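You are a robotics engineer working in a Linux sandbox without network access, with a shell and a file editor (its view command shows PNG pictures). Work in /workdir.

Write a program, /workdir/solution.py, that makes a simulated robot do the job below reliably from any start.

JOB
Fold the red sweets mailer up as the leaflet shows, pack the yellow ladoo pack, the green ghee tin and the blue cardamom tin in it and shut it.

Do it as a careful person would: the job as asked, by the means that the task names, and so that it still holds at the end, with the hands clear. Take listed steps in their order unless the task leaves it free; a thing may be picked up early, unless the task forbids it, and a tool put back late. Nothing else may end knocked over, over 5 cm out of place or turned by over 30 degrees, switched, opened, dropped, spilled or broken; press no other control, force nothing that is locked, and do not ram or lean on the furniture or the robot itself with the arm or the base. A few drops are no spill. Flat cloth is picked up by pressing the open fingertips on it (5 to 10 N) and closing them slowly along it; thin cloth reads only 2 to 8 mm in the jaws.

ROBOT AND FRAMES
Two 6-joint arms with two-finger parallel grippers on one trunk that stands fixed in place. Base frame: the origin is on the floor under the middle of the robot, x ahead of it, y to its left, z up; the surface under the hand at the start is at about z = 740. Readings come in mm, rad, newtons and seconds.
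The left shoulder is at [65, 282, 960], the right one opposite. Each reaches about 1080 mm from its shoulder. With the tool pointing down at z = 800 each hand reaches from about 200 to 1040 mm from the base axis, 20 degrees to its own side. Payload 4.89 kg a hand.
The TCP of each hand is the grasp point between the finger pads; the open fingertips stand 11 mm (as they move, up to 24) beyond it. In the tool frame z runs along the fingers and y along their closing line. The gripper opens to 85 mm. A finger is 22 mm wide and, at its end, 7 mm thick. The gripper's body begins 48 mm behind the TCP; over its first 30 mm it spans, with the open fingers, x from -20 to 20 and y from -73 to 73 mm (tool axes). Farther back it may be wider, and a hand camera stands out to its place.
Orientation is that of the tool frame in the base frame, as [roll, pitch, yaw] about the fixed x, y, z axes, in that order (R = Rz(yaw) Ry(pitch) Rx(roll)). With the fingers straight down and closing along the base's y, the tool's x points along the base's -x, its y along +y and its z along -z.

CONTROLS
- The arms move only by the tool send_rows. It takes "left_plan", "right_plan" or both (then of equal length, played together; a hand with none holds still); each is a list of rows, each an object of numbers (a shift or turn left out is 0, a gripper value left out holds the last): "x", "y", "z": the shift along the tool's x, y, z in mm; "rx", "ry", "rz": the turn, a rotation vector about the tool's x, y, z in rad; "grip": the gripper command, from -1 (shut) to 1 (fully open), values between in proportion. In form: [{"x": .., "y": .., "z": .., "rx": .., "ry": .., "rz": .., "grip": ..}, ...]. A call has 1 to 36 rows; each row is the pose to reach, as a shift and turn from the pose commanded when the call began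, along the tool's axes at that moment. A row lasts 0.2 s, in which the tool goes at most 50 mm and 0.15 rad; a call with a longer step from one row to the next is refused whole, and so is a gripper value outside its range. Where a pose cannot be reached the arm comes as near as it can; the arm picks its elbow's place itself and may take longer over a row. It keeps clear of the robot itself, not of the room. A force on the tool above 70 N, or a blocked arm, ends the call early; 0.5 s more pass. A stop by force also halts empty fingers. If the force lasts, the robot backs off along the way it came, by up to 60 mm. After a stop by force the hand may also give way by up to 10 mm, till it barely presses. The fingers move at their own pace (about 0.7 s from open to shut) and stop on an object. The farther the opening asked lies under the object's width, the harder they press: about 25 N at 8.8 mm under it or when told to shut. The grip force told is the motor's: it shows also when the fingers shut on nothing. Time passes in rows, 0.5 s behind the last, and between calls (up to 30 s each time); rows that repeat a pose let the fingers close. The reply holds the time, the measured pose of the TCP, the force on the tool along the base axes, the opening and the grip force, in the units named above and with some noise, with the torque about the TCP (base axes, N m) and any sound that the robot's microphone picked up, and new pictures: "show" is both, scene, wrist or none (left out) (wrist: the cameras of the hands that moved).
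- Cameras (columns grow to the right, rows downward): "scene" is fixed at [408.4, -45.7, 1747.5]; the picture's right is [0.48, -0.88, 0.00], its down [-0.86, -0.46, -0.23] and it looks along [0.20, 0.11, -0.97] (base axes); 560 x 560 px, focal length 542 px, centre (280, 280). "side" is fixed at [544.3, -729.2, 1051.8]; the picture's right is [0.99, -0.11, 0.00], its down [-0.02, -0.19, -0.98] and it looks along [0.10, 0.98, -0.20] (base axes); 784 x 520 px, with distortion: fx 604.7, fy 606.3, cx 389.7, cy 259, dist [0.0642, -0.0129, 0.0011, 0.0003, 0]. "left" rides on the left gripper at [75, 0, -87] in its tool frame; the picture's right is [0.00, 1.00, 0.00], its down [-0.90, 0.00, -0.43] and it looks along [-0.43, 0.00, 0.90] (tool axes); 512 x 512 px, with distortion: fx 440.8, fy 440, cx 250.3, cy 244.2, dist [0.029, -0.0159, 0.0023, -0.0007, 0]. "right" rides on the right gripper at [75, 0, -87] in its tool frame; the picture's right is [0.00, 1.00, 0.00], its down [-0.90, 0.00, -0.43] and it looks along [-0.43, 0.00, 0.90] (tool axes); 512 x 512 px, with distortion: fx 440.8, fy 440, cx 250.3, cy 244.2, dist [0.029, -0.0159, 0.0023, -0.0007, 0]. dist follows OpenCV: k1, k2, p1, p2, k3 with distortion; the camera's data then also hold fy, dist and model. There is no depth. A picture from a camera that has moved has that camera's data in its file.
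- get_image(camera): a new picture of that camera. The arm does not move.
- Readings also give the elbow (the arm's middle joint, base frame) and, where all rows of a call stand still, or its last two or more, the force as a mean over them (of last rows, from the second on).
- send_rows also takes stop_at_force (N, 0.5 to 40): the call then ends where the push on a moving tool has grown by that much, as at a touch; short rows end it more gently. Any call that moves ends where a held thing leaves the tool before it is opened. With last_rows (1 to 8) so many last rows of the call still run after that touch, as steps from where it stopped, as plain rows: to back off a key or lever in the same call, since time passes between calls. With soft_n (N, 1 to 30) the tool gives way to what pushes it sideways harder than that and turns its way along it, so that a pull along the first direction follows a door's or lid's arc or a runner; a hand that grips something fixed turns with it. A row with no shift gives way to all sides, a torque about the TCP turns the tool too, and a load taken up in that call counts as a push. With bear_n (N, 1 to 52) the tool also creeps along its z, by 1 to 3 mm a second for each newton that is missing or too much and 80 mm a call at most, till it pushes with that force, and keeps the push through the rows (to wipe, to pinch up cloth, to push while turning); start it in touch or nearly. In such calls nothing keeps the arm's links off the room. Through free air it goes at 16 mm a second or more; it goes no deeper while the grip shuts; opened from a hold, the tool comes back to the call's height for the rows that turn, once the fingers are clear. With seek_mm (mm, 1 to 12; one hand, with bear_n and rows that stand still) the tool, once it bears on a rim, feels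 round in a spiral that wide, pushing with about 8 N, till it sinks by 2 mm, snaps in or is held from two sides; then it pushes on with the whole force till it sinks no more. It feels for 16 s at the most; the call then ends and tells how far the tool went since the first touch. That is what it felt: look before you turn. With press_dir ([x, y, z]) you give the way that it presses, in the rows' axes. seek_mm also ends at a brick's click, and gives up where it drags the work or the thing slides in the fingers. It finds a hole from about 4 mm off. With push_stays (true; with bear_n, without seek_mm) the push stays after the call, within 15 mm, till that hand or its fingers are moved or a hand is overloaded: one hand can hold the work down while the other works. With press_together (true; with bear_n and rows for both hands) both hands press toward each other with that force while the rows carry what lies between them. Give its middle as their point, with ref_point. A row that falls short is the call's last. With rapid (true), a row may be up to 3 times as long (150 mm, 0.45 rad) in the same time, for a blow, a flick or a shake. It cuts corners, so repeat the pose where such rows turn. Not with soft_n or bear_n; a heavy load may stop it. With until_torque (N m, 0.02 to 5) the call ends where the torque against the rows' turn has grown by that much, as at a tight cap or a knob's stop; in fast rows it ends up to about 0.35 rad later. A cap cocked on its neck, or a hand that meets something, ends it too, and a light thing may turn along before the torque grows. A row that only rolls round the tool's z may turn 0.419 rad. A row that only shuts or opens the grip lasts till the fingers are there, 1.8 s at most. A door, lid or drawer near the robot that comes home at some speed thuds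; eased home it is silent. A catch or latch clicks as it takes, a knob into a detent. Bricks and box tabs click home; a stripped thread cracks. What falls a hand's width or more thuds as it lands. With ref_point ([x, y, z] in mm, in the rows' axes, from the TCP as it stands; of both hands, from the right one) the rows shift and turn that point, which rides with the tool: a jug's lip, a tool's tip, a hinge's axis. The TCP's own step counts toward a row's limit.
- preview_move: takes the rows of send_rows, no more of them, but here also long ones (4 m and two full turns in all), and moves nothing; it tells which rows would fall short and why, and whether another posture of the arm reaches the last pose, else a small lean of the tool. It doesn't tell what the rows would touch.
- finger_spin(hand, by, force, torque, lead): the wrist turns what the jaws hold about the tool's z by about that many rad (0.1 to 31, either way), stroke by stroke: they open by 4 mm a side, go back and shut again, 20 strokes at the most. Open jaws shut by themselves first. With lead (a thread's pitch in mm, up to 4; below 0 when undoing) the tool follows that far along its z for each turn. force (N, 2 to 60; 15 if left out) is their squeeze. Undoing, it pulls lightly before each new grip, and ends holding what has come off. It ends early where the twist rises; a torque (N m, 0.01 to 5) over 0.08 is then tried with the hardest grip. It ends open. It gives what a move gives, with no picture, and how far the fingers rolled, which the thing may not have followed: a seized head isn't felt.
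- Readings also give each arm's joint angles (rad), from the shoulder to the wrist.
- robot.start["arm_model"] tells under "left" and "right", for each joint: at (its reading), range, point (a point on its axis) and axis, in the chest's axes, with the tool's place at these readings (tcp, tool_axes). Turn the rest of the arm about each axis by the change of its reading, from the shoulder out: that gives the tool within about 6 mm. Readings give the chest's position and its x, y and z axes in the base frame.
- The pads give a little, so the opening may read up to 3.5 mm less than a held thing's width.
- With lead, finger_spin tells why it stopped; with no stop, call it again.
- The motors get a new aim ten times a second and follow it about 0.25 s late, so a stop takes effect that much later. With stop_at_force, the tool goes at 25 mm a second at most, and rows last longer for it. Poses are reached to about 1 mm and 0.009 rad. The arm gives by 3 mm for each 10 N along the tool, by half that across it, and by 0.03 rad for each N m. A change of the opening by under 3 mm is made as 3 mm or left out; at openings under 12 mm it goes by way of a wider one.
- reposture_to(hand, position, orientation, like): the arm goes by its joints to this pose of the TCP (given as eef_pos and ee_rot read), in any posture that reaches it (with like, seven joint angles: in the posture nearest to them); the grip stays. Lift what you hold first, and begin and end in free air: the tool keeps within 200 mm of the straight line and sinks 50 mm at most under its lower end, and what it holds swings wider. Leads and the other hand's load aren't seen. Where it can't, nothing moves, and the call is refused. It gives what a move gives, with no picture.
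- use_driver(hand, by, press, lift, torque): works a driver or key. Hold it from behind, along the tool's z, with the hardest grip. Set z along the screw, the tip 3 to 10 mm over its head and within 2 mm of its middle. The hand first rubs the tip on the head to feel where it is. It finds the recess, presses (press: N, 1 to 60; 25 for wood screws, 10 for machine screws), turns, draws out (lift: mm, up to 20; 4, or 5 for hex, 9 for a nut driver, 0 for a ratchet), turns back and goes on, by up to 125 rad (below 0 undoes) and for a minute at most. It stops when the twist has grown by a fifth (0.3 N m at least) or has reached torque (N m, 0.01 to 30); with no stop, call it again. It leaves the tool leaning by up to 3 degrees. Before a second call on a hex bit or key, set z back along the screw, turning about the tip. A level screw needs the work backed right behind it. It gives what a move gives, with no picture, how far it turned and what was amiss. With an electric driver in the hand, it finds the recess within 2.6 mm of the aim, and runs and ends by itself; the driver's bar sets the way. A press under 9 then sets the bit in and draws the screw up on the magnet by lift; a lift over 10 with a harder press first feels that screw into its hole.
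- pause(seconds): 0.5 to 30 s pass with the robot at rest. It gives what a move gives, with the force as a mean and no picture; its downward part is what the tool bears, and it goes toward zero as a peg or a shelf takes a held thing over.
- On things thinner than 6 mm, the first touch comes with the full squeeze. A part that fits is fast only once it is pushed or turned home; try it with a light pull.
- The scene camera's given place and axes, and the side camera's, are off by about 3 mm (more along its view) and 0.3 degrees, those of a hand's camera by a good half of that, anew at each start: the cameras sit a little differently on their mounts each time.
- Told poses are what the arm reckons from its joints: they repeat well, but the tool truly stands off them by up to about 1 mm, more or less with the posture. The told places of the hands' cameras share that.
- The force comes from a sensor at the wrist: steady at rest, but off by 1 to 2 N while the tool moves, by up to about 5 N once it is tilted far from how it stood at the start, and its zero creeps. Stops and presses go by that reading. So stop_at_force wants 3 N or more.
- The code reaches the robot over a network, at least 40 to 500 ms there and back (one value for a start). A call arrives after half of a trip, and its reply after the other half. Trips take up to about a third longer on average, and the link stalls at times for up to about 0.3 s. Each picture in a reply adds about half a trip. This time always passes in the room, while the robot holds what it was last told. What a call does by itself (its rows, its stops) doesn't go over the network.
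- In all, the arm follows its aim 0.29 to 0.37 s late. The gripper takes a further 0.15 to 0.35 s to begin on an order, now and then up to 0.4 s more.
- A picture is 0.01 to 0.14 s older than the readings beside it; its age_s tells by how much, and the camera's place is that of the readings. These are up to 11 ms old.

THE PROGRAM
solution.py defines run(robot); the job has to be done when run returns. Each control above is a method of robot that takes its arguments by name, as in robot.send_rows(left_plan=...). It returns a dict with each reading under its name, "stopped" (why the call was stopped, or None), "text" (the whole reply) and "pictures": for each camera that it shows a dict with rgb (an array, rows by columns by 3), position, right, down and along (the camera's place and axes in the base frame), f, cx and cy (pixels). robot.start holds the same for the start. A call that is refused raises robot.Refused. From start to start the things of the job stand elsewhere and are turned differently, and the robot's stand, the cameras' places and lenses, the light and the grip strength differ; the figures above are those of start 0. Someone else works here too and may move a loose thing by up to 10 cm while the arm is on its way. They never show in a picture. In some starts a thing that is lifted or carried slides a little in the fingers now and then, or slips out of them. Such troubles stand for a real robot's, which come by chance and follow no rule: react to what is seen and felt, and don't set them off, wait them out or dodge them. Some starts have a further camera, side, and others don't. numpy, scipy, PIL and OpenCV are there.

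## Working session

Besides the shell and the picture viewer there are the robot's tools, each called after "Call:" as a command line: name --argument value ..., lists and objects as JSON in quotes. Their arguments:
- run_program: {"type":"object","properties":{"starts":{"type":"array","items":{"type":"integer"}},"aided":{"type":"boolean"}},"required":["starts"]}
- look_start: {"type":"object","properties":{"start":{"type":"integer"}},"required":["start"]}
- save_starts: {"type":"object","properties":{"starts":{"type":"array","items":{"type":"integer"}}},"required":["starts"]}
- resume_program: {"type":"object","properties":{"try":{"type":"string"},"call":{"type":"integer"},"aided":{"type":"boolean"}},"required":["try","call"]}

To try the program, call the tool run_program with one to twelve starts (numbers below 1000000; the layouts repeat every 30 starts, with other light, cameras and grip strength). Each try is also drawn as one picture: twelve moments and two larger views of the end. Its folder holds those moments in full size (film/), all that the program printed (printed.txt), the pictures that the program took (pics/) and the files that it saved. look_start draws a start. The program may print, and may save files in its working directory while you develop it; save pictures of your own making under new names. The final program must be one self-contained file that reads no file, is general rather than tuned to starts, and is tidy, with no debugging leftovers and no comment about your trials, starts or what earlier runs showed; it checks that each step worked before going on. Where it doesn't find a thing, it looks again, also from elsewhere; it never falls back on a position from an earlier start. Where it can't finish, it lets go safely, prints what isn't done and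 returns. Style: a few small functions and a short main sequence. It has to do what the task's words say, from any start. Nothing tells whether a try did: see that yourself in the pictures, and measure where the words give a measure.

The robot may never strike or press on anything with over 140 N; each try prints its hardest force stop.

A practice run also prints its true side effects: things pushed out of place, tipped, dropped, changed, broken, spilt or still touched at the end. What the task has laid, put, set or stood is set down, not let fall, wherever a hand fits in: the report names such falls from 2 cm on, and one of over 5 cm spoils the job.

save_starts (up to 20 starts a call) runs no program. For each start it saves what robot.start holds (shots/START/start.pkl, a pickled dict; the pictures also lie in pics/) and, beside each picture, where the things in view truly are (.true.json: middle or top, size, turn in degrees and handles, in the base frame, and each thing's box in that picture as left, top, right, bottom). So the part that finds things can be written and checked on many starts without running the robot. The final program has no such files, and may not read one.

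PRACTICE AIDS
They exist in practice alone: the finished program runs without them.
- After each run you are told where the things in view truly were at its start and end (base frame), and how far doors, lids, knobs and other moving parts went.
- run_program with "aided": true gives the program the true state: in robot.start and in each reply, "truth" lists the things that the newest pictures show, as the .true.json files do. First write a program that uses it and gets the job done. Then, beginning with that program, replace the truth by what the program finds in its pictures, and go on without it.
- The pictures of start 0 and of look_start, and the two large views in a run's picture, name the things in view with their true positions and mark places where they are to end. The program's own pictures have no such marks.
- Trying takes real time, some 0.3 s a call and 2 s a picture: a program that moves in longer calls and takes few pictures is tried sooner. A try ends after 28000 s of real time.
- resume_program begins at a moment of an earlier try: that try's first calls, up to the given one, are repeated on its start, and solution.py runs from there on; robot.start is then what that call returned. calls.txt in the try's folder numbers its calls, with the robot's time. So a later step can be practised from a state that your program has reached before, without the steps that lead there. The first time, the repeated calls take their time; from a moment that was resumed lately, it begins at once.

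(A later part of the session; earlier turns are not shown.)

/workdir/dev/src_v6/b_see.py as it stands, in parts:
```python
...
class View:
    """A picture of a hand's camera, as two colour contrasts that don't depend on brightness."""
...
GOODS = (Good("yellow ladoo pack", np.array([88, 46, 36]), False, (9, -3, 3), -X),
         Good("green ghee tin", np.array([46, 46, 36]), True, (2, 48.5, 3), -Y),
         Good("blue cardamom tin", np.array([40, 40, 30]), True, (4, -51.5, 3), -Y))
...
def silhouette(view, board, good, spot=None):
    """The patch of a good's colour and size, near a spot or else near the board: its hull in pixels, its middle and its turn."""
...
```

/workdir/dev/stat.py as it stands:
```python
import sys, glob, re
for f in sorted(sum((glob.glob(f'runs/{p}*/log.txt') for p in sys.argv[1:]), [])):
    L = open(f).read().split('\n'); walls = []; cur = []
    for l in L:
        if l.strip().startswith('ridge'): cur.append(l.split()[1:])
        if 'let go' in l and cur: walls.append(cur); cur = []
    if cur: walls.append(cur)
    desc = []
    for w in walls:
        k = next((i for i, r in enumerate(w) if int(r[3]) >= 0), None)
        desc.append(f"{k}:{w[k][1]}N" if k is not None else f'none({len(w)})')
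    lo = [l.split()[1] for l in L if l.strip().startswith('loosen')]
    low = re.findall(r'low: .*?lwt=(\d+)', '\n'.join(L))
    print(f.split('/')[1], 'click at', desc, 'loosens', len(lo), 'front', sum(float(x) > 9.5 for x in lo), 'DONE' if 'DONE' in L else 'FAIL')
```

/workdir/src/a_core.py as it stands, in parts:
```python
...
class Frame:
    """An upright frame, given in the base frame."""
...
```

```bash
cd /workdir; python3 dev/stat.py 072; echo; awk '/CKPT placed/{f=1} f' runs/072_start116/log.txt | grep -v "sees\|fit \|Frame(" | cut -c1-150; echo; awk '/CKPT placed/{f=1} f' runs/072_start117/log.txt | grep -v "sees\|fit \|Frame(" | cut -c1-150; grep -B4 -A6 "passed its limit" runs/072_start113/log.txt | cut -c1-170
```

```text
072_start102 click at ['1:33.9N', '0:33.5N'] loosens 5 front 1 DONE
072_start108 click at ['1:33.5N', '0:33.5N'] loosens 5 front 1 DONE
072_start109 click at ['1:33.0N', '0:34.0N'] loosens 5 front 1 DONE
072_start110 click at ['1:33.6N', '0:33.1N'] loosens 5 front 1 DONE
072_start112 click at ['1:33.1N', '0:34.9N'] loosens 5 front 1 DONE
072_start113 click at ['2:38.9N', '1:34.4N'] loosens 6 front 2 DONE
072_start114 click at ['2:37.1N', '0:33.1N'] loosens 5 front 1 DONE
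072_start115 click at ['1:36.6N', '0:34.8N'] loosens 5 front 1 DONE
072_start116 click at ['2:38.3N', '0:34.1N'] loosens 5 front 1 FAIL
072_start117 click at ['2:37.3N', '1:34.3N'] loosens 5 front 1 FAIL
072_start65 click at ['1:34.0N', '0:34.6N'] loosens 5 front 1 DONE

CKPT placed 238 {'t': 507.6, 'mount': {1: [-1.02, -1.44, -0.39, 1.25, 0.15, -0.28], -1: [-0.1, -0.04, -0.27, -1.92, -0.12, 0.7]}, 'board': ([574.0, 48
   good 10.9 [628.5, -195.7, 770.0] 0.0 [88, 46, 36]
   gap 45.2
[254] over:  | L[0,0,0] R[0,0,0]
   down [-0.2, -0.4, -0.2] [0.9, 0.3, 0.0]
[258] put:  | L[0,0,0] R[0,0,-1]
   covered 28.0
   good 17.2 [598.9, -312.2, 761.5] 16.1 [46, 46, 36]
   good 17.3 [598.9, -312.1, 761.3] 16.4 [46, 46, 36]
   gap 45.2
[280] over:  | L[0,0,0] R[1,0,0]
   down [0.7, 0.0, -1.8] [0.4, 0.4, -0.1]
[284] put:  | L[0,0,0] R[0,0,0]
   good 19.6 [541.8, -223.2, 770.0] 0.0 [46, 46, 36]
   good 18.2 [541.6, -223.1, 770.0] 0.0 [46, 46, 36]
   good 13.4 [541.2, -222.8, 770.0] 0.0 [46, 46, 36]
   good 18.6 [541.5, -223.1, 770.0] 0.0 [46, 46, 36]
   good 18.1 [541.5, -223.1, 770.0] 0.0 [46, 46, 36]
[345] gave up:  | L[0,-1,0] R[1,0,0]
GAVE UP the green ghee tin is not packed
mounts {1: [-1.02, -1.44, -0.39, 1.25, 0.15, -0.28], -1: [-0.1, -0.04, -0.27, -1.92, -0.12, 0.7]}

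CKPT placed 254 {'t': 473.1, 'mount': {1: [0.27, -0.39, -5.77, 1.04, 0.69, -0.52], -1: [-1.23, 2.41, -1.45, 1.91, -1.55, 0.41]}, 'board': ([637.0, 141
[282] gave up:  | L[0,0,1] R[0,0,0]
GAVE UP the yellow ladoo pack can't be made out
mounts {1: [0.27, -0.39, -5.77, 1.04, 0.69, -0.52], -1: [-1.23, 2.41, -1.45, 1.91, -1.55, 0.41]}
   [33] sees M[605,155,753] y-82.0 t0 
   fit 98.7 [41.9, 34.1]
   [33] Frame((605.0,153.9,752),7.72) error 0.0 -1.1 -0.3
   loosen 13.1 [7.3, -0.2, 0.1]
   msg[44]: stopped in row 7 (left hand): the force on the tool passed its limit at 70 N (the readings are from after the stop); the commanded pose is now the measured on
[46] lifted:  | L[-8,0,37] R[0,0,-1]
[48] loose:  | L[-8,0,38] R[1,0,-1]
[49] hooked:  | L[-8,1,37] R[1,1,0]
[50] folded:  | L[-8,1,38] R[1,0,0]
   [54] sees M[609,155,753] y-82.0 t0 fw=4
   fit 98.7 [41.9, 34.1]
```

```bash
cd /workdir; awk '/CKPT placed/{f=1} f' runs/072_start116/log.txt | grep -n "sees\|good" | cut -c1-40 | sed -n 8,18p | tr '\n' ' '; echo; ls runs/072_start116/pics | grep png | sed -n '38,56p' | tr '\n' ' '; echo; grep -c . runs/072_start116/calls.txt; grep get_image runs/072_start116/calls.txt | awk '{printf "%s ", $1}'; echo; ls runs/072_start117/pics | grep png | tail -14 | tr '\n' ' '; cat dev/tv11.py | head -40
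```

```text
16:   [262] sees M[579,127,753] y-90.0 t 17:   [264] sees M[579,127,753] y-90.0 t 18:   [266] sees M[579,127,753] y-90.0 t 19:   [268] sees M[579,127,753] y-90.0 t 20:   good 17.2 [598.9, -312.2, 761.5] 1 21:   [270] sees M[579,127,753] y-90.0 t 22:   [272] sees M[579,127,753] y-90.0 t 23:   [274] sees M[579,127,753] y-90.0 t 24:   [276] sees M[579,127,753] y-90.0 t 25:   good 17.3 [598.9, -312.1, 761.3] 1 30:   [286] sees M[579,127,753] y-90.0 t 
289_right.png 291_right.png 298_left.png 306_right.png 308_right.png 310_right.png 312_right.png 314_right.png 317_right.png 319_right.png 321_right.png 323_right.png 334_right.png 336_right.png 338_right.png 340_right.png 342_right.png 344_right.png 346_right.png 
351
2 3 5 6 8 10 12 14 16 30 31 33 35 36 38 39 41 42 49 66 74 89 97 105 119 126 143 154 199 230 238 240 242 244 246 253 260 262 264 266 268 270 272 274 276 286 288 290 292 294 296 298 303 305 307 309 314 316 318 320 325 327 329 331 336 338 340 342 
299_right.png 301_right.png 303_right.png 305_right.png 307_right.png 309_right.png 311_right.png 314_right.png 316_right.png 318_right.png 320_right.png 322_right.png 324_right.png 327_right.png # all overhead pictures of the right hand in some runs: where silhouette puts each good; kept close views: fit error
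import sys,glob,json,pickle,re; sys.path.insert(0,'/workdir')
import numpy as np, cv2, solution as S
from dev.dry4 import truths
S.log=lambda *a:None
for d in sys.argv[1:]:
    s=int(d.split('start')[1])%30; T=truths(s); b=T['pale packing board']; B=S.Frame((*b['centre'][:2],752),S.wrap(b['yaw']+90,180))
    o=[]
    for f in sorted(glob.glob(d+'/pics/*_right.json')):
        c=json.load(open(f))
        if abs(c['position'][2]-1252)>8: continue
        p={k:(np.array(v) if isinstance(v,list) else v) for k,v in c.items()}; p['rgb']=cv2.imread(f[:-4]+'png')[...,::-1]
        v=S.View(p,np.zeros(6)); o.append(f.split('/')[-1][:3]+':'+'/'.join(('%d,%d'%tuple(x[1][:2]) if x else '-') for x in [S.silhouette(v,B,g) for g in S.GOODS]))
    print(d,*o)
    o=[]
    for k in pickle.load(open(d+'/kept.pkl','rb')):
        if isinstance(k['what'],str):
            g=[g for g in S.GOODS if g.name==k['what']][0]; V=[S.View(p,k['mount']) for p in k['pics']]
            spot=V[0].picture['position'][:2]+[75,0]; r=S.fit_good(V,B,g,spot); t=(k['truth'] or {}).get(g.name)
            o.append(f"{g.name.split()[1][0]}"+(str(np.round(r.middle-t['centre'],1).tolist()) if r and t else f' {bool(r)} {bool(t)}'))
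    print('      ',*o)
```

```bash
cd /workdir; python3 -m dev.tv11 runs/072_start116 runs/072_start117 2>&1 | cut -c1-1500; ls runs/072_start116/pics | grep "right.png" | sed -n '28,44p' | tr '\n' ' '; cat mont.py | head -20
```

```text
Traceback (most recent call last):
  File "/workdir/dev/tv11.py", line 7, in <module>
    s=int(d.split('start')[1])%30; T=truths(s); b=T['pale packing board']; B=S.Frame((*b['centre'][:2],752),S.wrap(b['yaw']+90,180))
                                                  ~^^^^^^^^^^^^^^^^^^^^^^
KeyError: 'pale packing board'
runs/072_start116 009:601,-187/594,-313/490,-219 012:601,-187/595,-312/491,-219 014:602,-187/594,-313/491,-219 043:628,-195/595,-312/490,-219 285:629,-195/595,-313/492,-220 287:629,-195/594,-313/491,-220 308:-/595,-313/491,-219 310:-/594,-313/492,-219 317:-/595,-314/491,-219 319:-/595,-314/491,-220 334:-/595,-256/491,-219 336:-/595,-255/491,-219 342:-/543,-223/497,-218 352:-/540,-222/491,-219 354:-/540,-221/491,-219 363:-/540,-221/491,-219 365:-/540,-222/491,-219 375:-/540,-221/492,-220 377:-/542,-223/492,-219 387:-/540,-221/492,-219 389:-/540,-222/491,-219
       l[0.6, 1.6, 0.0] l[0.5, 1.3, 0.0] g[0.9, 0.8, -1.5] g[0.9, 0.9, -1.7] g False True g[0.8, 0.8, 0.0] g[0.6, 0.9, 0.0] g[0.2, 1.2, 0.0] g[0.5, 0.9, 0.0] g[0.5, 0.9, 0.0]
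314_right.png 317_right.png 319_right.png 321_right.png 323_right.png 334_right.png 336_right.png 338_right.png 340_right.png 342_right.png 344_right.png 346_right.png 352_right.png 354_right.png 356_right.png 358_right.png 363_right.png import sys
from PIL import Image, ImageDraw
def mont(files,out,cols=3,scale=1.0):
    ims=[Image.open(f).convert('RGB') for f in files]
    ims=[i.resize((int(i.width*scale),int(i.height*scale)),Image.LANCZOS) for i in ims]
    w=max(i.width for i in ims);h=max(i.height for i in ims)
    cols=min(cols,len(ims))
    W=Image.new('RGB',(w*cols,h*((len(ims)+cols-1)//cols)))
    for k,i in enumerate(ims):
        ImageDraw.Draw(i).text((3,3),files[k].split('/')[-1],fill=(0,255,255))
        W.paste(i,((k%cols)*w,(k//cols)*h))
    W.save(out)
if __name__=='__main__':
    mont(sys.argv[4:],sys.argv[1],int(sys.argv[2]),float(sys.argv[3]))
```

```bash
cd /workdir; p=runs/072_start117/pics; python3 mont.py v/a.png 3 0.62 $p/301_right.png $p/303_right.png $p/305_right.png $p/307_right.png $p/309_right.png $p/311_right.png; python3 - <<'E'
import sys,pickle; sys.path.insert(0,'.')
import numpy as np, solution as S
S.log=lambda *a: print('   log',*a)
B=S.Frame((637,141,752),0)
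for k in pickle.load(open('runs/072_start117/kept.pkl','rb')):
    if isinstance(k['what'],str) and 'ladoo' in k['what']:
        g=S.GOODS[0]; V=[S.View(p,k['mount']) for p in k['pics']]; spot=V[0].picture['position'][:2]+[75,0]
        print(k['n'], spot.round(), (k['truth'] or {}).get(g.name,{}).get('centre'), [None if (s:=S.silhouette(v,B,g,spot)) is None else (s[1].round(),round(s[2])) for v in V])
E
```

```text
262 [ 540. -218.] [545.0, -213.0, 766.0] [None, (array([ 545., -210.,  770.]), 160)]
270 [ 540. -215.] [545.0, -213.0, 766.0] [None, (array([ 545., -210.,  770.]), 160)]
276 [ 540. -216.] [545.0, -213.0, 766.0] [None, (array([ 545., -210.,  770.]), 160)]
282 [ 544. -215.] [545.0, -213.0, 766.0] [None, (array([ 545., -210.,  770.]), 160)]
```

View /workdir/v/a.png

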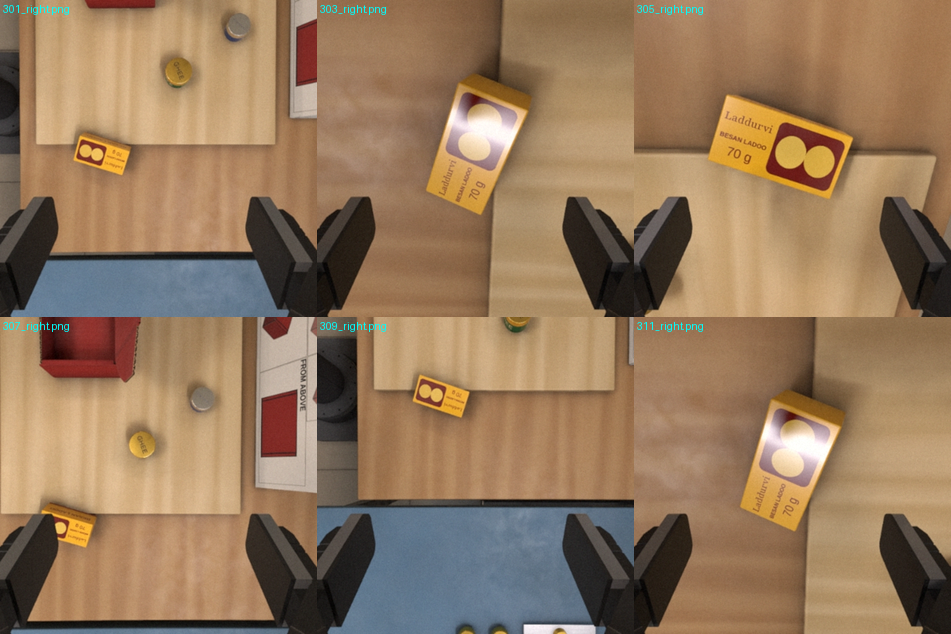

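```bash
cd /workdir && cp -r src dev/src_v7 && wc -l src/*.py && cat src/a_core.py src/b_see.py
```

```text
  196 src/a_core.py
  214 src/b_see.py
   90 src/c_place.py
  304 src/d_fold.py
  159 src/e_pack.py
  134 src/f_lid.py
 1097 total
"""Fold the red sweets mailer, pack the three goods in it and shut it.

Lengths are in mm, angles in degrees, forces in N. The mailer's frame has its
origin on the board under the middle of the floor panel, X toward the lid,
Y to the left and Z up. A side is +1 (left) or -1 (right).
"""
import re
from collections import namedtuple

import cv2
import numpy as np
from scipy.ndimage import map_coordinates
from scipy.optimize import least_squares
from scipy.spatial.transform import Rotation

LEFT, RIGHT = 1, -1
HAND = {LEFT: "left", RIGHT: "right"}
X, Y, Z = np.eye(3)
OPEN = 85.0
CLEAR = 130          # TCP height over the board that clears the tray's walls
TABLE, BOARD = 740.0, 752.0      # heights of their tops
STIFFNESS = 3.2      # N per mm of an arm that pushes on something rigid

Pose = namedtuple("Pose", "p R gap")


class GiveUp(Exception):
    """The job can't be finished."""


def tries(failure, count=3):
    """Count the tries at a step, and give up when they are used up."""
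    yield from range(count)
    raise GiveUp(failure)


def sin(deg):
    return np.sin(np.radians(deg))


def cos(deg):
    return np.cos(np.radians(deg))


def unit(v):
    return np.asarray(v, float) / np.linalg.norm(v)


def turn(axis, deg):
    return Rotation.from_rotvec(unit(axis) * np.radians(deg)).as_matrix()


def wrap(deg, period=360):
    return (deg + period / 2) % period - period / 2


def tool_axes(camera=-X, toward=X, lean=0.0):
    """Fingers down, hand camera on the given side, wrist leaning toward a direction."""
    return turn(np.cross(Z, toward), lean) @ np.column_stack([camera, np.cross(-Z, camera), -Z])


def fingertip(gap, finger=0):
    """In the tool frame: the inner edge of a fingertip (+1, -1), or the middle between both (0)."""
    return np.array([0, finger * gap / 2, np.sqrt(57.15 ** 2 - (gap / 2 - 5.5) ** 2) - 32.4])


def shifted(pose, by):
    return pose._replace(p=pose.p + by)


class Frame:
    """An upright frame, given in the base frame."""

    def __init__(self, origin, yaw):
        self.origin, self.yaw, self.R = np.array(origin, float), yaw, turn(Z, yaw)

    def world(self, points):
        return np.asarray(points, float) @ self.R.T + self.origin

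    def local(self, points):
        return (np.asarray(points, float) - self.origin) @ self.R

    def pose(self, point, axes, gap=0.0, part=None):
        """The hand's pose that puts a part of it (by default its tips) at a point."""
        R = self.R @ axes
        return Pose(self.world(point) - R @ (fingertip(gap) if part is None else part), R, gap)


class Arms:
    """Sends paths of absolute poses and keeps track of what was commanded."""

    def __init__(self, robot):
        self.robot, self.reply = robot, robot.start
        self.aim = {s: self.pose(s) for s in HAND}
        self.mount = {s: np.zeros(6) for s in HAND}      # corrections to the hand cameras: shift, and turn in mrad
        self.clicks = 0
        self.pressing = {}       # the force with which a hand was left holding the mailer down

    def look(self, side):
        reply = self.robot.get_image(camera=HAND[side])
        self.clicks += reply["text"].count("click")
        return View(reply["pictures"][HAND[side]], self.mount[side])

    def pose(self, side):
        read = lambda name: self.reply[f"{HAND[side]}_{name}"]
        return Pose(np.array(read("eef_pos"), float), Rotation.from_euler("xyz", read("ee_rot")).as_matrix(),
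                    float(np.clip(read("finger_gap"), 0, OPEN)))

    def force(self, side):
        name = HAND[side]
        return np.array(self.reply.get(f"{name}_mean force", self.reply[f"{name}_contact_force"]), float)

    def _steps(self, paths, step):
        """Cut the paths into rows of the same number for all hands."""
        rows = {s: [self.aim[s]] for s in paths}
        for goals in zip(*paths.values()):
            legs = {s: (rows[s][-1], b, Rotation.from_matrix(rows[s][-1].R.T @ b.R)) for s, b in zip(paths, goals)}
            n = max(int(max(np.linalg.norm(b.p - a.p) / step, spin.magnitude() / 0.14) - 1e-3) + 1
                    for a, b, spin in legs.values())
            for s, (a, b, spin) in legs.items():
                rows[s] += [Pose(a.p + (b.p - a.p) * k / n, a.R @ Rotation.from_rotvec(spin.as_rotvec() * k / n).as_matrix(), b.gap)
                            for k in range(1, n + 1)]
        return {s: r[1:] for s, r in rows.items()}

    def _plan(self, side, poses):
        p, R, _ = self.aim[side]
        return [dict(zip(("x", "y", "z", "rx", "ry", "rz", "grip"), map(float, (
            *R.T @ (q.p - p), *Rotation.from_matrix(R.T @ q.R).as_rotvec(), 2 * q.gap / OPEN - 1)))) for q in poses]

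    def move(self, paths, step=10, wait=0, **options):
        """Follow {side: [poses]} at step mm a row, then stand for wait rows. False if a touch ended it."""
        rows = {s: r + r[-1:] * wait for s, r in self._steps(paths, step).items()}
        self.pressing = {s: force for s, force in self.pressing.items() if s not in paths}
        holders = dict(self.pressing)
        while any(rows.values()):
            part = {s: r[:36] for s, r in rows.items()}
            self.reply = self.robot.send_rows(**{f"{HAND[s]}_plan": self._plan(s, r) for s, r in part.items()}, **options)
            stop, text = self.reply["stopped"], self.reply["text"]
            self.clicks += text.count("click")
            for s, r in part.items():
                self.aim[s] = self.pose(s)._replace(gap=r[-1].gap) if stop or "bear_n" in options or "out of reach" in text else r[-1]
            if "out of reach" in text:
                raise GiveUp("a hand can't reach its place")
            if jolted := next((s for s in holders if stop and f"({HAND[s]} hand)" in stop), None):
                self.take_up(jolted)      # a flap that snaps back makes the holding hand give way
                self.bear(jolted, -Z, holders.pop(jolted), wait=4, push_stays=True)
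            elif stop and "left the tool" not in stop:
                if "stop_at_force" in options:
                    return False
                raise GiveUp(f"a hand was stopped on its way ({stop})")
            done = int(re.search(r"stopped in row (\d+)", text).group(1)) if stop else 36
            rows = {s: r[done:] for s, r in rows.items()}
            if stop and any(rows.values()):
                rows = self._steps(rows, step)
        return True

    def take_up(self, *sides):
        """Go on from the poses that hands have reached."""
        for s in sides:
            self.aim[s] = self.pose(s)._replace(gap=self.aim[s].gap)

    def travel(self, paths, step=45, wait=1):
        """Move through free air."""
        self.move(paths, step, wait)
        self.take_up(*paths)

    def hop(self, goals, height=CLEAR, wait=1):
        """Bring hands to {side: pose}: straight up to a height over the board, across, and straight down."""
        above = lambda pose: shifted(pose, Z * max(0, BOARD + height - pose.p[2]))
        heading = lambda pose: np.degrees(np.arctan2(-pose.R[1, 0], -pose.R[0, 0]))
        paths = {s: [above(self.aim[s]), above(goal), goal] for s, goal in goals.items()}
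        if any(abs(heading(a) - heading(b)) > 150 for a, b, _ in paths.values()):    # roll away from the wrist's limit
            paths = {s: [a, Pose((a.p + b.p) / 2, tool_axes(), b.gap), b, c] for s, (a, b, c) in paths.items()}
        self.travel(paths, wait=wait)

    def touch(self, side, way, force=3.0, step=1.5):
        """Move by a vector until the hand meets something. True if it did."""
        return not self.move({side: [shifted(self.aim[side], way)]}, step, stop_at_force=force)

    def lean_on(self, side, direction, force, idle, first, tries=7):
        """Step along a direction until the hand, at rest, pushes with about a force. Returns the push."""
        step = first
        for _ in range(tries):
            self.move({side: [shifted(self.aim[side], step * direction)]}, wait=2)
            push = (idle - self.force(side)) @ direction
            if abs(push - force) < 1:
                break
            step = min(1.5, (force - push) / STIFFNESS)
        return push

    def bear(self, side, direction, force, path=None, step=10, wait=0, **options):
        """Push with a force along a direction, standing still or following a path."""
        along = self.aim[side].R.T @ direction
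        self.move({side: path or [self.aim[side]]}, step, wait, bear_n=force, press_dir=along.tolist(), **options)
        if "push_stays" in options:
            self.pressing[side] = force


# ---------------------------------------------------------------- seeing

BOARD_HALF = np.array([220, 340])
RED, YELLOW = -0.28, 0.42        # limits on View.green
GRID = np.stack(np.broadcast_arrays(*np.ix_(np.arange(100, 1150, 3.0), np.arange(-600, 750, 3.0)), BOARD), -1)
# The left half of the flat blank's outline, from the front wall round to the tuck flap.
BLANK = np.array([(-122, 0), (-122, 90), (-119.5, 92), (-117.5, 119.5), (-103.5, 144.5), (-60, 144.5), (-60, 156), (-55.7, 158),
                  (-52.7, 223.6), (52.7, 223.6), (55.7, 158), (60, 156), (60, 144.5), (103.5, 144.5), (117.5, 119.5), (119.5, 90),
                  (124, 87), (129.5, 100), (147, 119), (172, 135.3), (210, 135.3), (229, 82), (237, 82), (237, 76.7), (274, 76.7),
                  (286, 70.5), (292.5, 57), (292.5, 0)])


def outline(corners, height, sides=(1, -1)):
    """Points along one half of an outline and its mirror image: rows of X, Y, height and outward normal."""
    rows = [(*(a + (b - a) * t), height, *unit((a[1] - b[1], b[0] - a[0])))
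            for a, b in zip(corners, corners[1:]) for n in [np.linalg.norm(b - a)] for t in np.arange(2, n - 1, 3) / n]
    return np.vstack([np.array(rows) * (1, s, 1, 1, s) for s in sides])


FLAT = outline(BLANK, 3)
SIDE_FLAP = {s: outline(BLANK[7:11], 3, [s]) for s in HAND}
# The foot and the two upright edges of a side wall that stands.
SIDE_FACE = {s: np.vstack([outline(np.array([(-58, 94), (58, 94)]), 0, [s]),
                           [(60 * x, s * 94.7, z, x, 0) for x in (1, -1) for z in range(5, 60, 3)]]) for s in HAND}


class View:
    """A picture of a hand's camera, as two colour contrasts that don't depend on brightness."""

    def __init__(self, picture, mount):
        self.picture, self.mount = picture, mount
        r, g, b = np.log(cv2.GaussianBlur(picture["rgb"].astype("f4"), (0, 0), 0.8) + 3).transpose(2, 0, 1)
        self.green, self.warm, self.tint = 2 * g - r - b, r - b, r - g
        self.clear = np.ones(g.shape, bool)
        self.clear[295:, :135] = self.clear[295:, 375:] = False     # the open fingers
        self.red = red = (self.green < RED).astype("u1")
        self.to_edge = np.where(red, 0.5 - cv2.distanceTransform(red, cv2.DIST_L2, 0),
                                cv2.distanceTransform(1 - red, cv2.DIST_L2, 0) - 0.5)

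    def pixels(self, points):
        cam = self.picture
        ray = (points - cam["position"]) @ np.array([cam["right"], cam["down"], cam["along"]]).T
        ray = ray + self.mount[:3] + np.cross(self.mount[3:] / 1000, ray)
        x, y = ray[..., 0] / ray[..., 2], ray[..., 1] / ray[..., 2]
        k1, k2, p1, p2, k3 = cam["dist"]
        r2 = np.minimum(x * x + y * y, 1)
        gain = 1 + r2 * (k1 + r2 * (k2 + r2 * k3))
        x, y = x * gain + 2 * p1 * x * y + p2 * (r2 + 2 * x * x), y * gain + p1 * (r2 + 2 * y * y) + 2 * p2 * x * y
        return np.stack([cam["f"] * x + cam["cx"], cam["fy"] * y + cam["cy"]], -1)

    def on_level(self, pixels, z):
        """Roughly where the rays of some pixels meet a level."""
        cam = self.picture
        rays = (pixels - (cam["cx"], cam["cy"])) / cam["f"] @ [cam["right"], cam["down"]] + cam["along"]
        return cam["position"][:2] + rays[:, :2] / rays[:, 2:] * (z - cam["position"][2])

    def at(self, image, points, outside=0.0):
        """The values of an image of this view where it shows some points."""
        u, v = np.moveaxis(self.pixels(points), -1, 0)
        return map_coordinates(np.where(self.clear, image, outside).astype(float), [v, u], order=1, cval=outside)


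def best_match(chart, corners, yaws):
    """The frame at which a polygon best parts a chart over GRID into positive inside and negative outside."""
    best = -np.inf, None
    for yaw in yaws:
        turned = corners @ turn(Z, yaw)[:2, :2].T / 3
        low = np.floor(turned.min(0)) - 6
        shape = np.zeros((turned.max(0) - low + 7).astype(int), "u1")
        cv2.fillPoly(shape, [np.round(turned - low).astype(int)[:, ::-1]], 1)
        band = np.ones((11, 11), "u1")
        model = 2.0 * shape - cv2.dilate(shape, band) - cv2.erode(shape, band)
        score = cv2.matchTemplate(chart.astype("f4"), (model / abs(model).sum()).astype("f4"), cv2.TM_CCORR)
        spot = np.unravel_index(score.argmax(), score.shape)
        best = max(best, (score.max(), Frame(GRID[tuple((spot - low).astype(int))], yaw)), key=lambda b: b[0])
    return best


def find_blank(views):
    chart = np.sign(sum(v.at(np.sign(RED - v.green), GRID) for v in views))
    score, box = best_match(chart, np.vstack([BLANK, BLANK[::-1] * (1, -1)]), range(-180, 180, 3))
    log("blank", score * 100)
    return fit_mailer(views, box, FLAT) if score > 0.5 else None


def find_board(views):
    """The board is the paler one of the two woods."""
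    chart = 0
    for v in views:
        wood = v.at((v.green > -0.1) & (v.green < 0.33) & (v.warm > 0.15), GRID) > 0.99
        tint = v.at(v.tint, GRID) * wood
        around = cv2.blur(tint, (21, 21)) / (cv2.blur(1.0 * wood, (21, 21)) + 1e-6)
        chart = chart + np.clip((around - tint) * wood * 25, -1, 1)
    score, board = best_match(chart, BOARD_HALF * [(1, 1), (1, -1), (-1, -1), (-1, 1)], range(-12, 13))
    log("board", score * 100)
    return board if score > 0.1 else None


def fit_mailer(views, guess, edges, calibrate=False):
    """Fit the mailer's frame to the borders of red in some views; None if too little of it fits.

    With calibrate, the views are of one camera, and its mount is corrected too."""
    def misses(values, scale):
        box = Frame((*values[:2], BOARD), values[2])
        if calibrate:
            views[0].mount[:] = values[3:]
        off = np.concatenate([v.at(v.to_edge, box.world(p)) for v, p in zip(views, points)])
        return np.concatenate([np.tanh(off / scale) * scale, values[3:]])

    points, normals = [], []
    for v in views:
        facing = ((guess.local(v.picture["position"])[:2] - edges[:, :2]) * edges[:, 3:]).sum(1) > 0
        rim = np.column_stack([edges[:, :2], np.where(facing, 0, edges[:, 2])])
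        shown = v.at(v.clear, guess.world(rim)) > 0.5
        points.append(rim[shown])
        normals += list(edges[shown, 3:])
    values = np.array([*guess.origin[:2], guess.yaw] + [0.0] * 6 * calibrate)
    for scale in (15, 5, 1.5):
        values = least_squares(misses, values, args=(scale,)).x
    fits = abs(misses(values, 15)[:len(normals)]) < 1.5
    log("fit", fits.mean() * 100, (np.array(normals)[fits] ** 2).sum(0))
    found = fits.mean() > 0.55 and (np.array(normals)[fits] ** 2).sum(0).min() > 15
    return Frame((*values[:2], BOARD), values[2]) if found else None


def search_mailer(view, guess, edges):
    """The frame, up to 12 cm from a guess, at which red lies best inside some edges and not outside them."""
    shifts = np.array([(x, y, 0) for x in range(-120, 121, 6) for y in range(-120, 121, 6)])
    normals = 5 * edges[:, 3:] @ [X, Y]

    def best_shift(frame):
        inside, outside = (view.at(view.red, frame.world(edges[:, :3] + n) + shifts[:, None]) for n in (-normals, normals))
        score = (inside - outside).mean(1)
        return score.max(), Frame(frame.origin + shifts[score.argmax()], frame.yaw)

    score, box = max((best_shift(Frame(guess.origin, guess.yaw + yaw)) for yaw in range(-30, 31, 5)), key=lambda b: b[0])
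    return box if score > 0.6 else guess


# A thing to pack: its size, whether it is a tin, its place in the tray and the side of the hand camera there.
Good = namedtuple("Good", "name size round place camera")
GOODS = (Good("yellow ladoo pack", np.array([88, 46, 36]), False, (9, -3, 3), -X),
         Good("green ghee tin", np.array([46, 46, 36]), True, (2, 48.5, 3), -Y),
         Good("blue cardamom tin", np.array([40, 40, 30]), True, (4, -51.5, 3), -Y))
Solid = namedtuple("Solid", "middle axes size")
AROUND = np.array([(cos(a), sin(a)) for a in range(0, 360, 10)])


def silhouette(view, board, good, spot=None):
    """The patch of a good's colour and size, near a spot or else near the board: its hull in pixels, its middle and its turn."""
    if "blue" in good.name:      # its label and its bare lid are both cooler than the board
        on_board = board.world([(x, y, 0) for x in range(-210, 220, 10) for y in range(-330, 340, 10)])
        green, warm = view.at(view.green, on_board, 9), view.at(view.warm, on_board)
        colour = (view.warm < np.median(np.append(warm[(green > -0.1) & (green < 0.33)], 0.4)) - 0.12) & (view.green < 0.33)
    else:
        colour = view.green > YELLOW
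    mask = cv2.morphologyEx((colour & view.clear).astype("u1"), cv2.MORPH_OPEN, np.ones((3, 3), "u1"))
    near = int(4 * view.picture["f"] / (view.picture["position"][2] - BOARD)) * 2 + 1
    mask = cv2.morphologyEx(mask, cv2.MORPH_CLOSE, np.ones((near, near), "u1"))
    whole = cv2.erode(view.clear.astype("u1"), np.ones((5, 5), "u1"), borderValue=0)
    found = []
    for patch in cv2.findContours(mask, cv2.RETR_EXTERNAL, cv2.CHAIN_APPROX_SIMPLE)[0]:
        hull = cv2.convexHull(patch)[:, 0]
        middle, (a, b), yaw = cv2.minAreaRect(view.on_level(hull, BOARD + 22).astype("f4"))
        if spot is None:
            there = whole[hull[:, 1], hull[:, 0]].all() and (abs(board.local((*middle, BOARD))[:2]) < BOARD_HALF + 160).all()
        else:
            there = np.linalg.norm(middle - spot) < 35
        if there and 0.8 < max(a, b) / good.size[0] < 1.55 and 0.75 < min(a, b) / good.size[2] < 2.1:
            miss = np.hypot(max(a, b) - 1.15 * good.size[0], min(a, b) - 1.05 * good.size[1])
            found.append((miss, (hull, np.array([*middle, BOARD + good.size[2] / 2]), yaw + 90 * (b > a))))
    return min(found, key=lambda f: f[0])[1] if found else None


def fit_good(views, board, good, spot):
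    """Fit a good's shape to its silhouettes in two views; None if they don't show one and the same thing."""
    seen = [silhouette(v, board, good, spot) for v in views]
    if not all(seen):
        return None
    rim = AROUND if good.round else [(1, 1), (1, -1), (-1, 1), (-1, -1)]
    shape = np.array([(x, y, z) for x, y in rim for z in (1, -1)]) * good.size / 2
    extent = lambda pixels: (pixels @ AROUND.T).max(0)
    _, middle, yaw = seen[-1]

    def fit(roll, free):
        def solid(values):
            shift, spin = np.split(values * free, 2)
            return middle + shift, Rotation.from_rotvec(spin / 50).as_matrix() @ turn(Z, yaw) @ turn(X, roll)

        def misses(values):
            place, axes = solid(values)
            points = place + shape @ axes.T
            off = np.concatenate([extent(v.pixels(points)) - extent(s[0]) - 1.3 for v, s in zip(views, seen)])
            return np.append(np.where(off > 0, off / 2, off), values / 30)      # shade and glare only shrink a silhouette

        best = least_squares(misses, np.zeros(6), loss="soft_l1")
        return np.abs(best.fun).mean(), solid(best.x)

    label = np.mean([(v.warm[cv2.fillPoly(0 * v.red, [s[0]], 1) > 0] < -0.15).mean() for v, s in zip(views, seen)])
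    if "blue" in good.name and label > 0.25:      # so much of the label shows only where the tin lies on its side
        miss, (middle, axes) = fit(90, (1, 1, 1, 0, 0, 1))
    else:
        tilted = [(miss + 0.8, solid) for miss, solid in (fit(roll, 1) for roll in (0, -30, 30, 90))]
        miss, (middle, axes) = min([fit(0, (1, 1, 0, 0, 0, 1))] + tilted, key=lambda f: f[0])
    size, up = good.size, axes[2, 2]
    if abs(up) < 0.5 and good.round:      # it lies on its side, and its lid is warmer than its label
        ends = [middle + size[0] / 2 * Z + end * axes[:, 2] * np.arange(5, 14)[:, None] for end in (1, -1)]
        up = np.subtract(*(sum(v.at(v.tint, end).mean() for v in views) for end in ends))
    elif abs(up) < 0.5:      # the pack fits in on a narrow side too
        size, up, axes = size[[0, 2, 1]], -axes[2, 1], axes @ turn(X, 90)
    log("good", miss * 10, middle, np.degrees(np.arccos(min(1, abs(axes[2, 2])))), size)
    return Solid(middle, axes if up > 0 else axes @ turn(X, 180), size) if miss < 4 else None
```

```bash
cd /workdir && cat src/e_pack.py dev/main.py dev/m5.py dev/own.py
```

```text
# ---------------------------------------------------------------- moving the goods

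# In the mailer's frame, with margins: what the blank covers as it slides, where the right hand works on it, and the tray.
SWEPT = np.array([(x, s * y, 0) for s in HAND for x, y in ((-150, 165), (-75, 255), (75, 255), (235, 165), (325, 95))[::s]])
WORK_ZONE = np.array([(-215, 300, 0), (-215, -60, 0), (-175, -175, 0), (-70, -235, 0), (-40, -325, 0), (40, -325, 0),
                      (70, -250, 0), (125, -250, 0), (135, -195, 0), (330, -195, 0), (330, 300, 0)])
TRAY_ZONE = np.array([(-130, 300, 0), (-130, -150, 0), (0, -185, 0), (170, -185, 0), (170, 300, 0)])


def spot_goods(arms, board, goods, first=0):
    """Look down on the board's right end, from more places if need be, till some goods are seen. Returns their places by name."""
    spots = {}
    for x, y in np.roll([(0, -350), (60, -250), (-40, -480), (-80, -250)], -first, axis=0):
        arms.hop({RIGHT: overhead(RIGHT, board.world((x, y, 0)), 500)}, wait=2)
        view = arms.look(RIGHT)
        spots = {good.name: seen[1][:2] for good in goods if (seen := silhouette(view, board, good))} | spots
        if len(spots) == len(goods):
            return spots
    raise GiveUp("the " + " and the ".join(good.name for good in goods if good.name not in spots) + " can't be seen")


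def locate(arms, board, good):
    """Measure how a good stands or lies, by two close views."""
    for attempt in tries(f"the {good.name} can't be made out", 4):
        spot, views = spot_goods(arms, board, [good], attempt)[good.name], []
        for camera in (-X, -Y):
            arms.hop({RIGHT: Pose(np.array([*spot, BOARD + 110]), tool_axes(camera), OPEN)}, 110, wait=2)
            views.append(arms.look(RIGHT))
        keep(good, views)
        if seen := fit_good(views, board, good, spot):
            return seen


def holds(arms, width):
    return -4 < arms.pose(RIGHT).gap - width < 4


def take(arms, good, seen):
    """Grip a good by its top. Returns where its base is in the hand, and the hand's lean against it; None if it was missed."""
    up, (_, width, height) = seen.axes[:, 2], seen.size
    tilt, toward = np.degrees(np.arccos(min(up[2], 1))), unit(up * (1, 1, 0) + 1e-6 * Y)
    camera = -toward if good.round else turn(np.cross(toward, Z), tilt) @ seen.axes[:, 0]
    axes = tool_axes(camera * (-1 if camera[0] > 0 and tilt < 60 else 1), toward, min(tilt, 60))
    middle = fingertip(width) - (height / 2 - 17 + 7 * (tilt > 60)) * Z
    above = Pose(seen.middle - axes @ (middle + 40 * Z), axes, width + 16)
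    arms.hop({RIGHT: above}, 110)
    if not arms.touch(RIGHT, 40 * axes[:, 2], 5, step=5):
        arms.move({RIGHT: [arms.aim[RIGHT]._replace(gap=width - 5)]}, wait=3)
        log("gap", arms.pose(RIGHT).gap)
        if holds(arms, width):
            lean = turn(Y, min(0, 60 - tilt))
            return middle + lean.T @ Z * height / 2, lean
        arms.move({RIGHT: [arms.aim[RIGHT]._replace(gap=width + 16)]}, wait=3)
    arms.travel({RIGHT: [above]})
    return None


def put(arms, good, held, frame, place):
    """Stand the held good on a place of a frame, by touch, and open the jaws. False if it was lost on the way."""
    (base, lean), grip = held, arms.aim[RIGHT].gap
    down = frame.pose(place, tool_axes(good.camera) @ lean, grip, base)
    arms.hop({RIGHT: shifted(down, 55 * Z)})
    tell("over")
    if not holds(arms, grip + 5):
        return False
    arms.move({RIGHT: [shifted(down, 20 * Z)]}, wait=1)
    arms.touch(RIGHT, -28 * Z, 3, step=3)
    log("down", arms.pose(RIGHT).p - down.p, arms.force(RIGHT))
    let_go(arms, RIGHT, grip + 12, 40)
    tell("put")
    return True


def clearance(spot, zones):
    return min(-cv2.pointPolygonTest(zone[:, :2].astype("f4"), tuple(map(float, spot)), True) for zone in zones)


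def radius(good):
    return good.size[0] / 2 if good.round else np.hypot(*good.size[:2]) / 2


def park(arms, board, good, others, zones):
    """Stand a good on the nearest place of the board that is clear of the others and of some zones."""
    spots = spot_goods(arms, board, others)

    def cost(place):
        spot = board.world(place)[:2]
        room = min([clearance(spot, zones) - 8] + [np.linalg.norm(spot - spots[g.name]) - radius(g) - 35 for g in others])
        return np.linalg.norm(spot - seen.middle[:2]) + 100 * max(0, radius(good) - room, np.linalg.norm(spot - SHOULDER[RIGHT]) - 860)

    half = BOARD_HALF - good.size[:2] / 2 - 12
    places = [np.array([x, y, 0]) for x in np.linspace(-half[0], half[0], 37) for y in np.linspace(-half[1], 0, 31)]
    for _ in tries(f"the {good.name} can't be moved aside", 4):
        seen = locate(arms, board, good)
        if (held := take(arms, good, seen)) and put(arms, good, held, board, min(places, key=cost)):
            return


def make_room(arms, board, zones):
    """Move the goods out of some zones."""
    spots = spot_goods(arms, board, GOODS)
    for good in GOODS:
        log("room", clearance(spots[good.name], zones) - radius(good))
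        if clearance(spots[good.name], zones) < radius(good):
            park(arms, board, good, [g for g in GOODS if g is not good], zones)


def place_tray(arms, box, place):
    """Pinch the tray's left wall and slide it to a place. Returns its frame."""
    at = lambda frame, gap: frame.pose((-10, 89.7, 52), tool_axes(), gap)
    for _ in tries("the tray can't be slid", 4):
        box, _ = sight(arms, box, LEFT, SIDE_FACE)
        if np.linalg.norm(box.origin - place.origin) < 12 and abs(wrap(box.yaw - place.yaw)) < 6:
            return box
        arms.hop({LEFT: at(box, 30)})
        if pinch(arms, {LEFT: at(box, 7)}):
            box = place
            arms.move({LEFT: [at(box, 7)]}, wait=2)
            tell("slid")
            let_go(arms, LEFT, 30, 30)


def is_packed(arms, box, good):
    """Look down into the tray: the good has to hide the red floor at its place."""
    arms.hop({RIGHT: overhead(RIGHT, box.world(-15 * X), 320)}, wait=2)
    view = arms.look(RIGHT)
    keep(box, [view])
    top = np.column_stack([AROUND * good.size[:2] / 3, np.full(len(AROUND), good.size[2])]) + good.place
    log("covered", view.at(view.red, box.world(top), outside=1).mean() * 100)
    return view.at(view.red, box.world(top), outside=1).mean() < 0.7


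def fetch_from_under_lid(arms, board, box, good, others):
    """If a good lies where the lid is in the hand's way, slide the tray off it and move it clear. Returns the tray's frame."""
    spot, zones = spot_goods(arms, board, [good])[good.name], [box.world(TRAY_ZONE)]
    if clearance(spot, zones) > radius(good) - 8 or box.local((*spot, BOARD))[1] > -90:
        return box
    aside = place_tray(arms, box, Frame(box.world(130 * Y), box.yaw))
    park(arms, board, good, others, zones)
    return place_tray(arms, aside, box)


def pack(arms, board, box, good, others):
    """Stand a good at its place in the tray. Returns the tray's frame."""
    for attempt in tries(f"the {good.name} is not packed", 6):
        box = fetch_from_under_lid(arms, board, box, good, others)
        seen = locate(arms, board, good)
        if seen.axes[2, 2] < cos(8 + 6 * attempt):
            park(arms, board, good, others, [box.world(TRAY_ZONE)])
        elif held := take(arms, good, seen):
            past_wing = box.pose((-15, -215, CLEAR), tool_axes(good.camera), arms.aim[RIGHT].gap, np.zeros(3))
            arms.hop({RIGHT: past_wing}, wait=0)
            box, _ = sight(arms, box, LEFT, SIDE_FACE)
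            if holds(arms, seen.size[1]):
                put(arms, good, held, box, good.place)
                if is_packed(arms, box, good):
                    return box


def run(robot):
    arms = Arms(robot)
    try:
        board = survey(arms, find_board, "board")
        box = lay_square(arms, board)
        box = fold_ends(arms, box)
        box = fold_sides(arms, box)
        box = place_tray(arms, box, packing_place(box))
        for k, good in enumerate(GOODS):
            box = pack(arms, board, box, good, GOODS[k + 1:])
        shut_lid(arms, box)
    except (GiveUp, robot.Refused) as why:
        print(f"The mailer is not packed and shut: {why}.")
        give_up(arms)


RESUME = None


def run(robot):
    arms, board, box = restore(robot, *RESUME[1:]) if RESUME else (begin(robot), None, None)
    names = ['start', 'square', 'ends', 'sides', 'placed', 'packed']
    at = names.index(RESUME[0]) if RESUME else 0
    try:
        if at < 1:
            board = survey(arms, find_board, "board")
            box = lay_square(arms, board); ckpt('square', arms, board, box)
        if at < 2:
            box = fold_ends(arms, box); ckpt('ends', arms, board, box)
        if at < 3:
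            box = fold_sides(arms, box); ckpt('sides', arms, board, box)
        if at < 4:
            box = place_tray(arms, box, packing_place(box)); ckpt('placed', arms, board, box)
        if at < 5:
            for k, good in enumerate(GOODS):
                box = pack(arms, board, box, good, GOODS[k + 1:])
            ckpt('packed', arms, board, box)
        shut_lid(arms, box)
        tell('end', ('scene', 'left', 'right')); out('DONE')
    except GiveUp as why:
        print("not done:", why); tell('gave up'); out('GAVE UP', why)
        give_up(arms)
    finally:
        dump()
DBG['own'] = True
```

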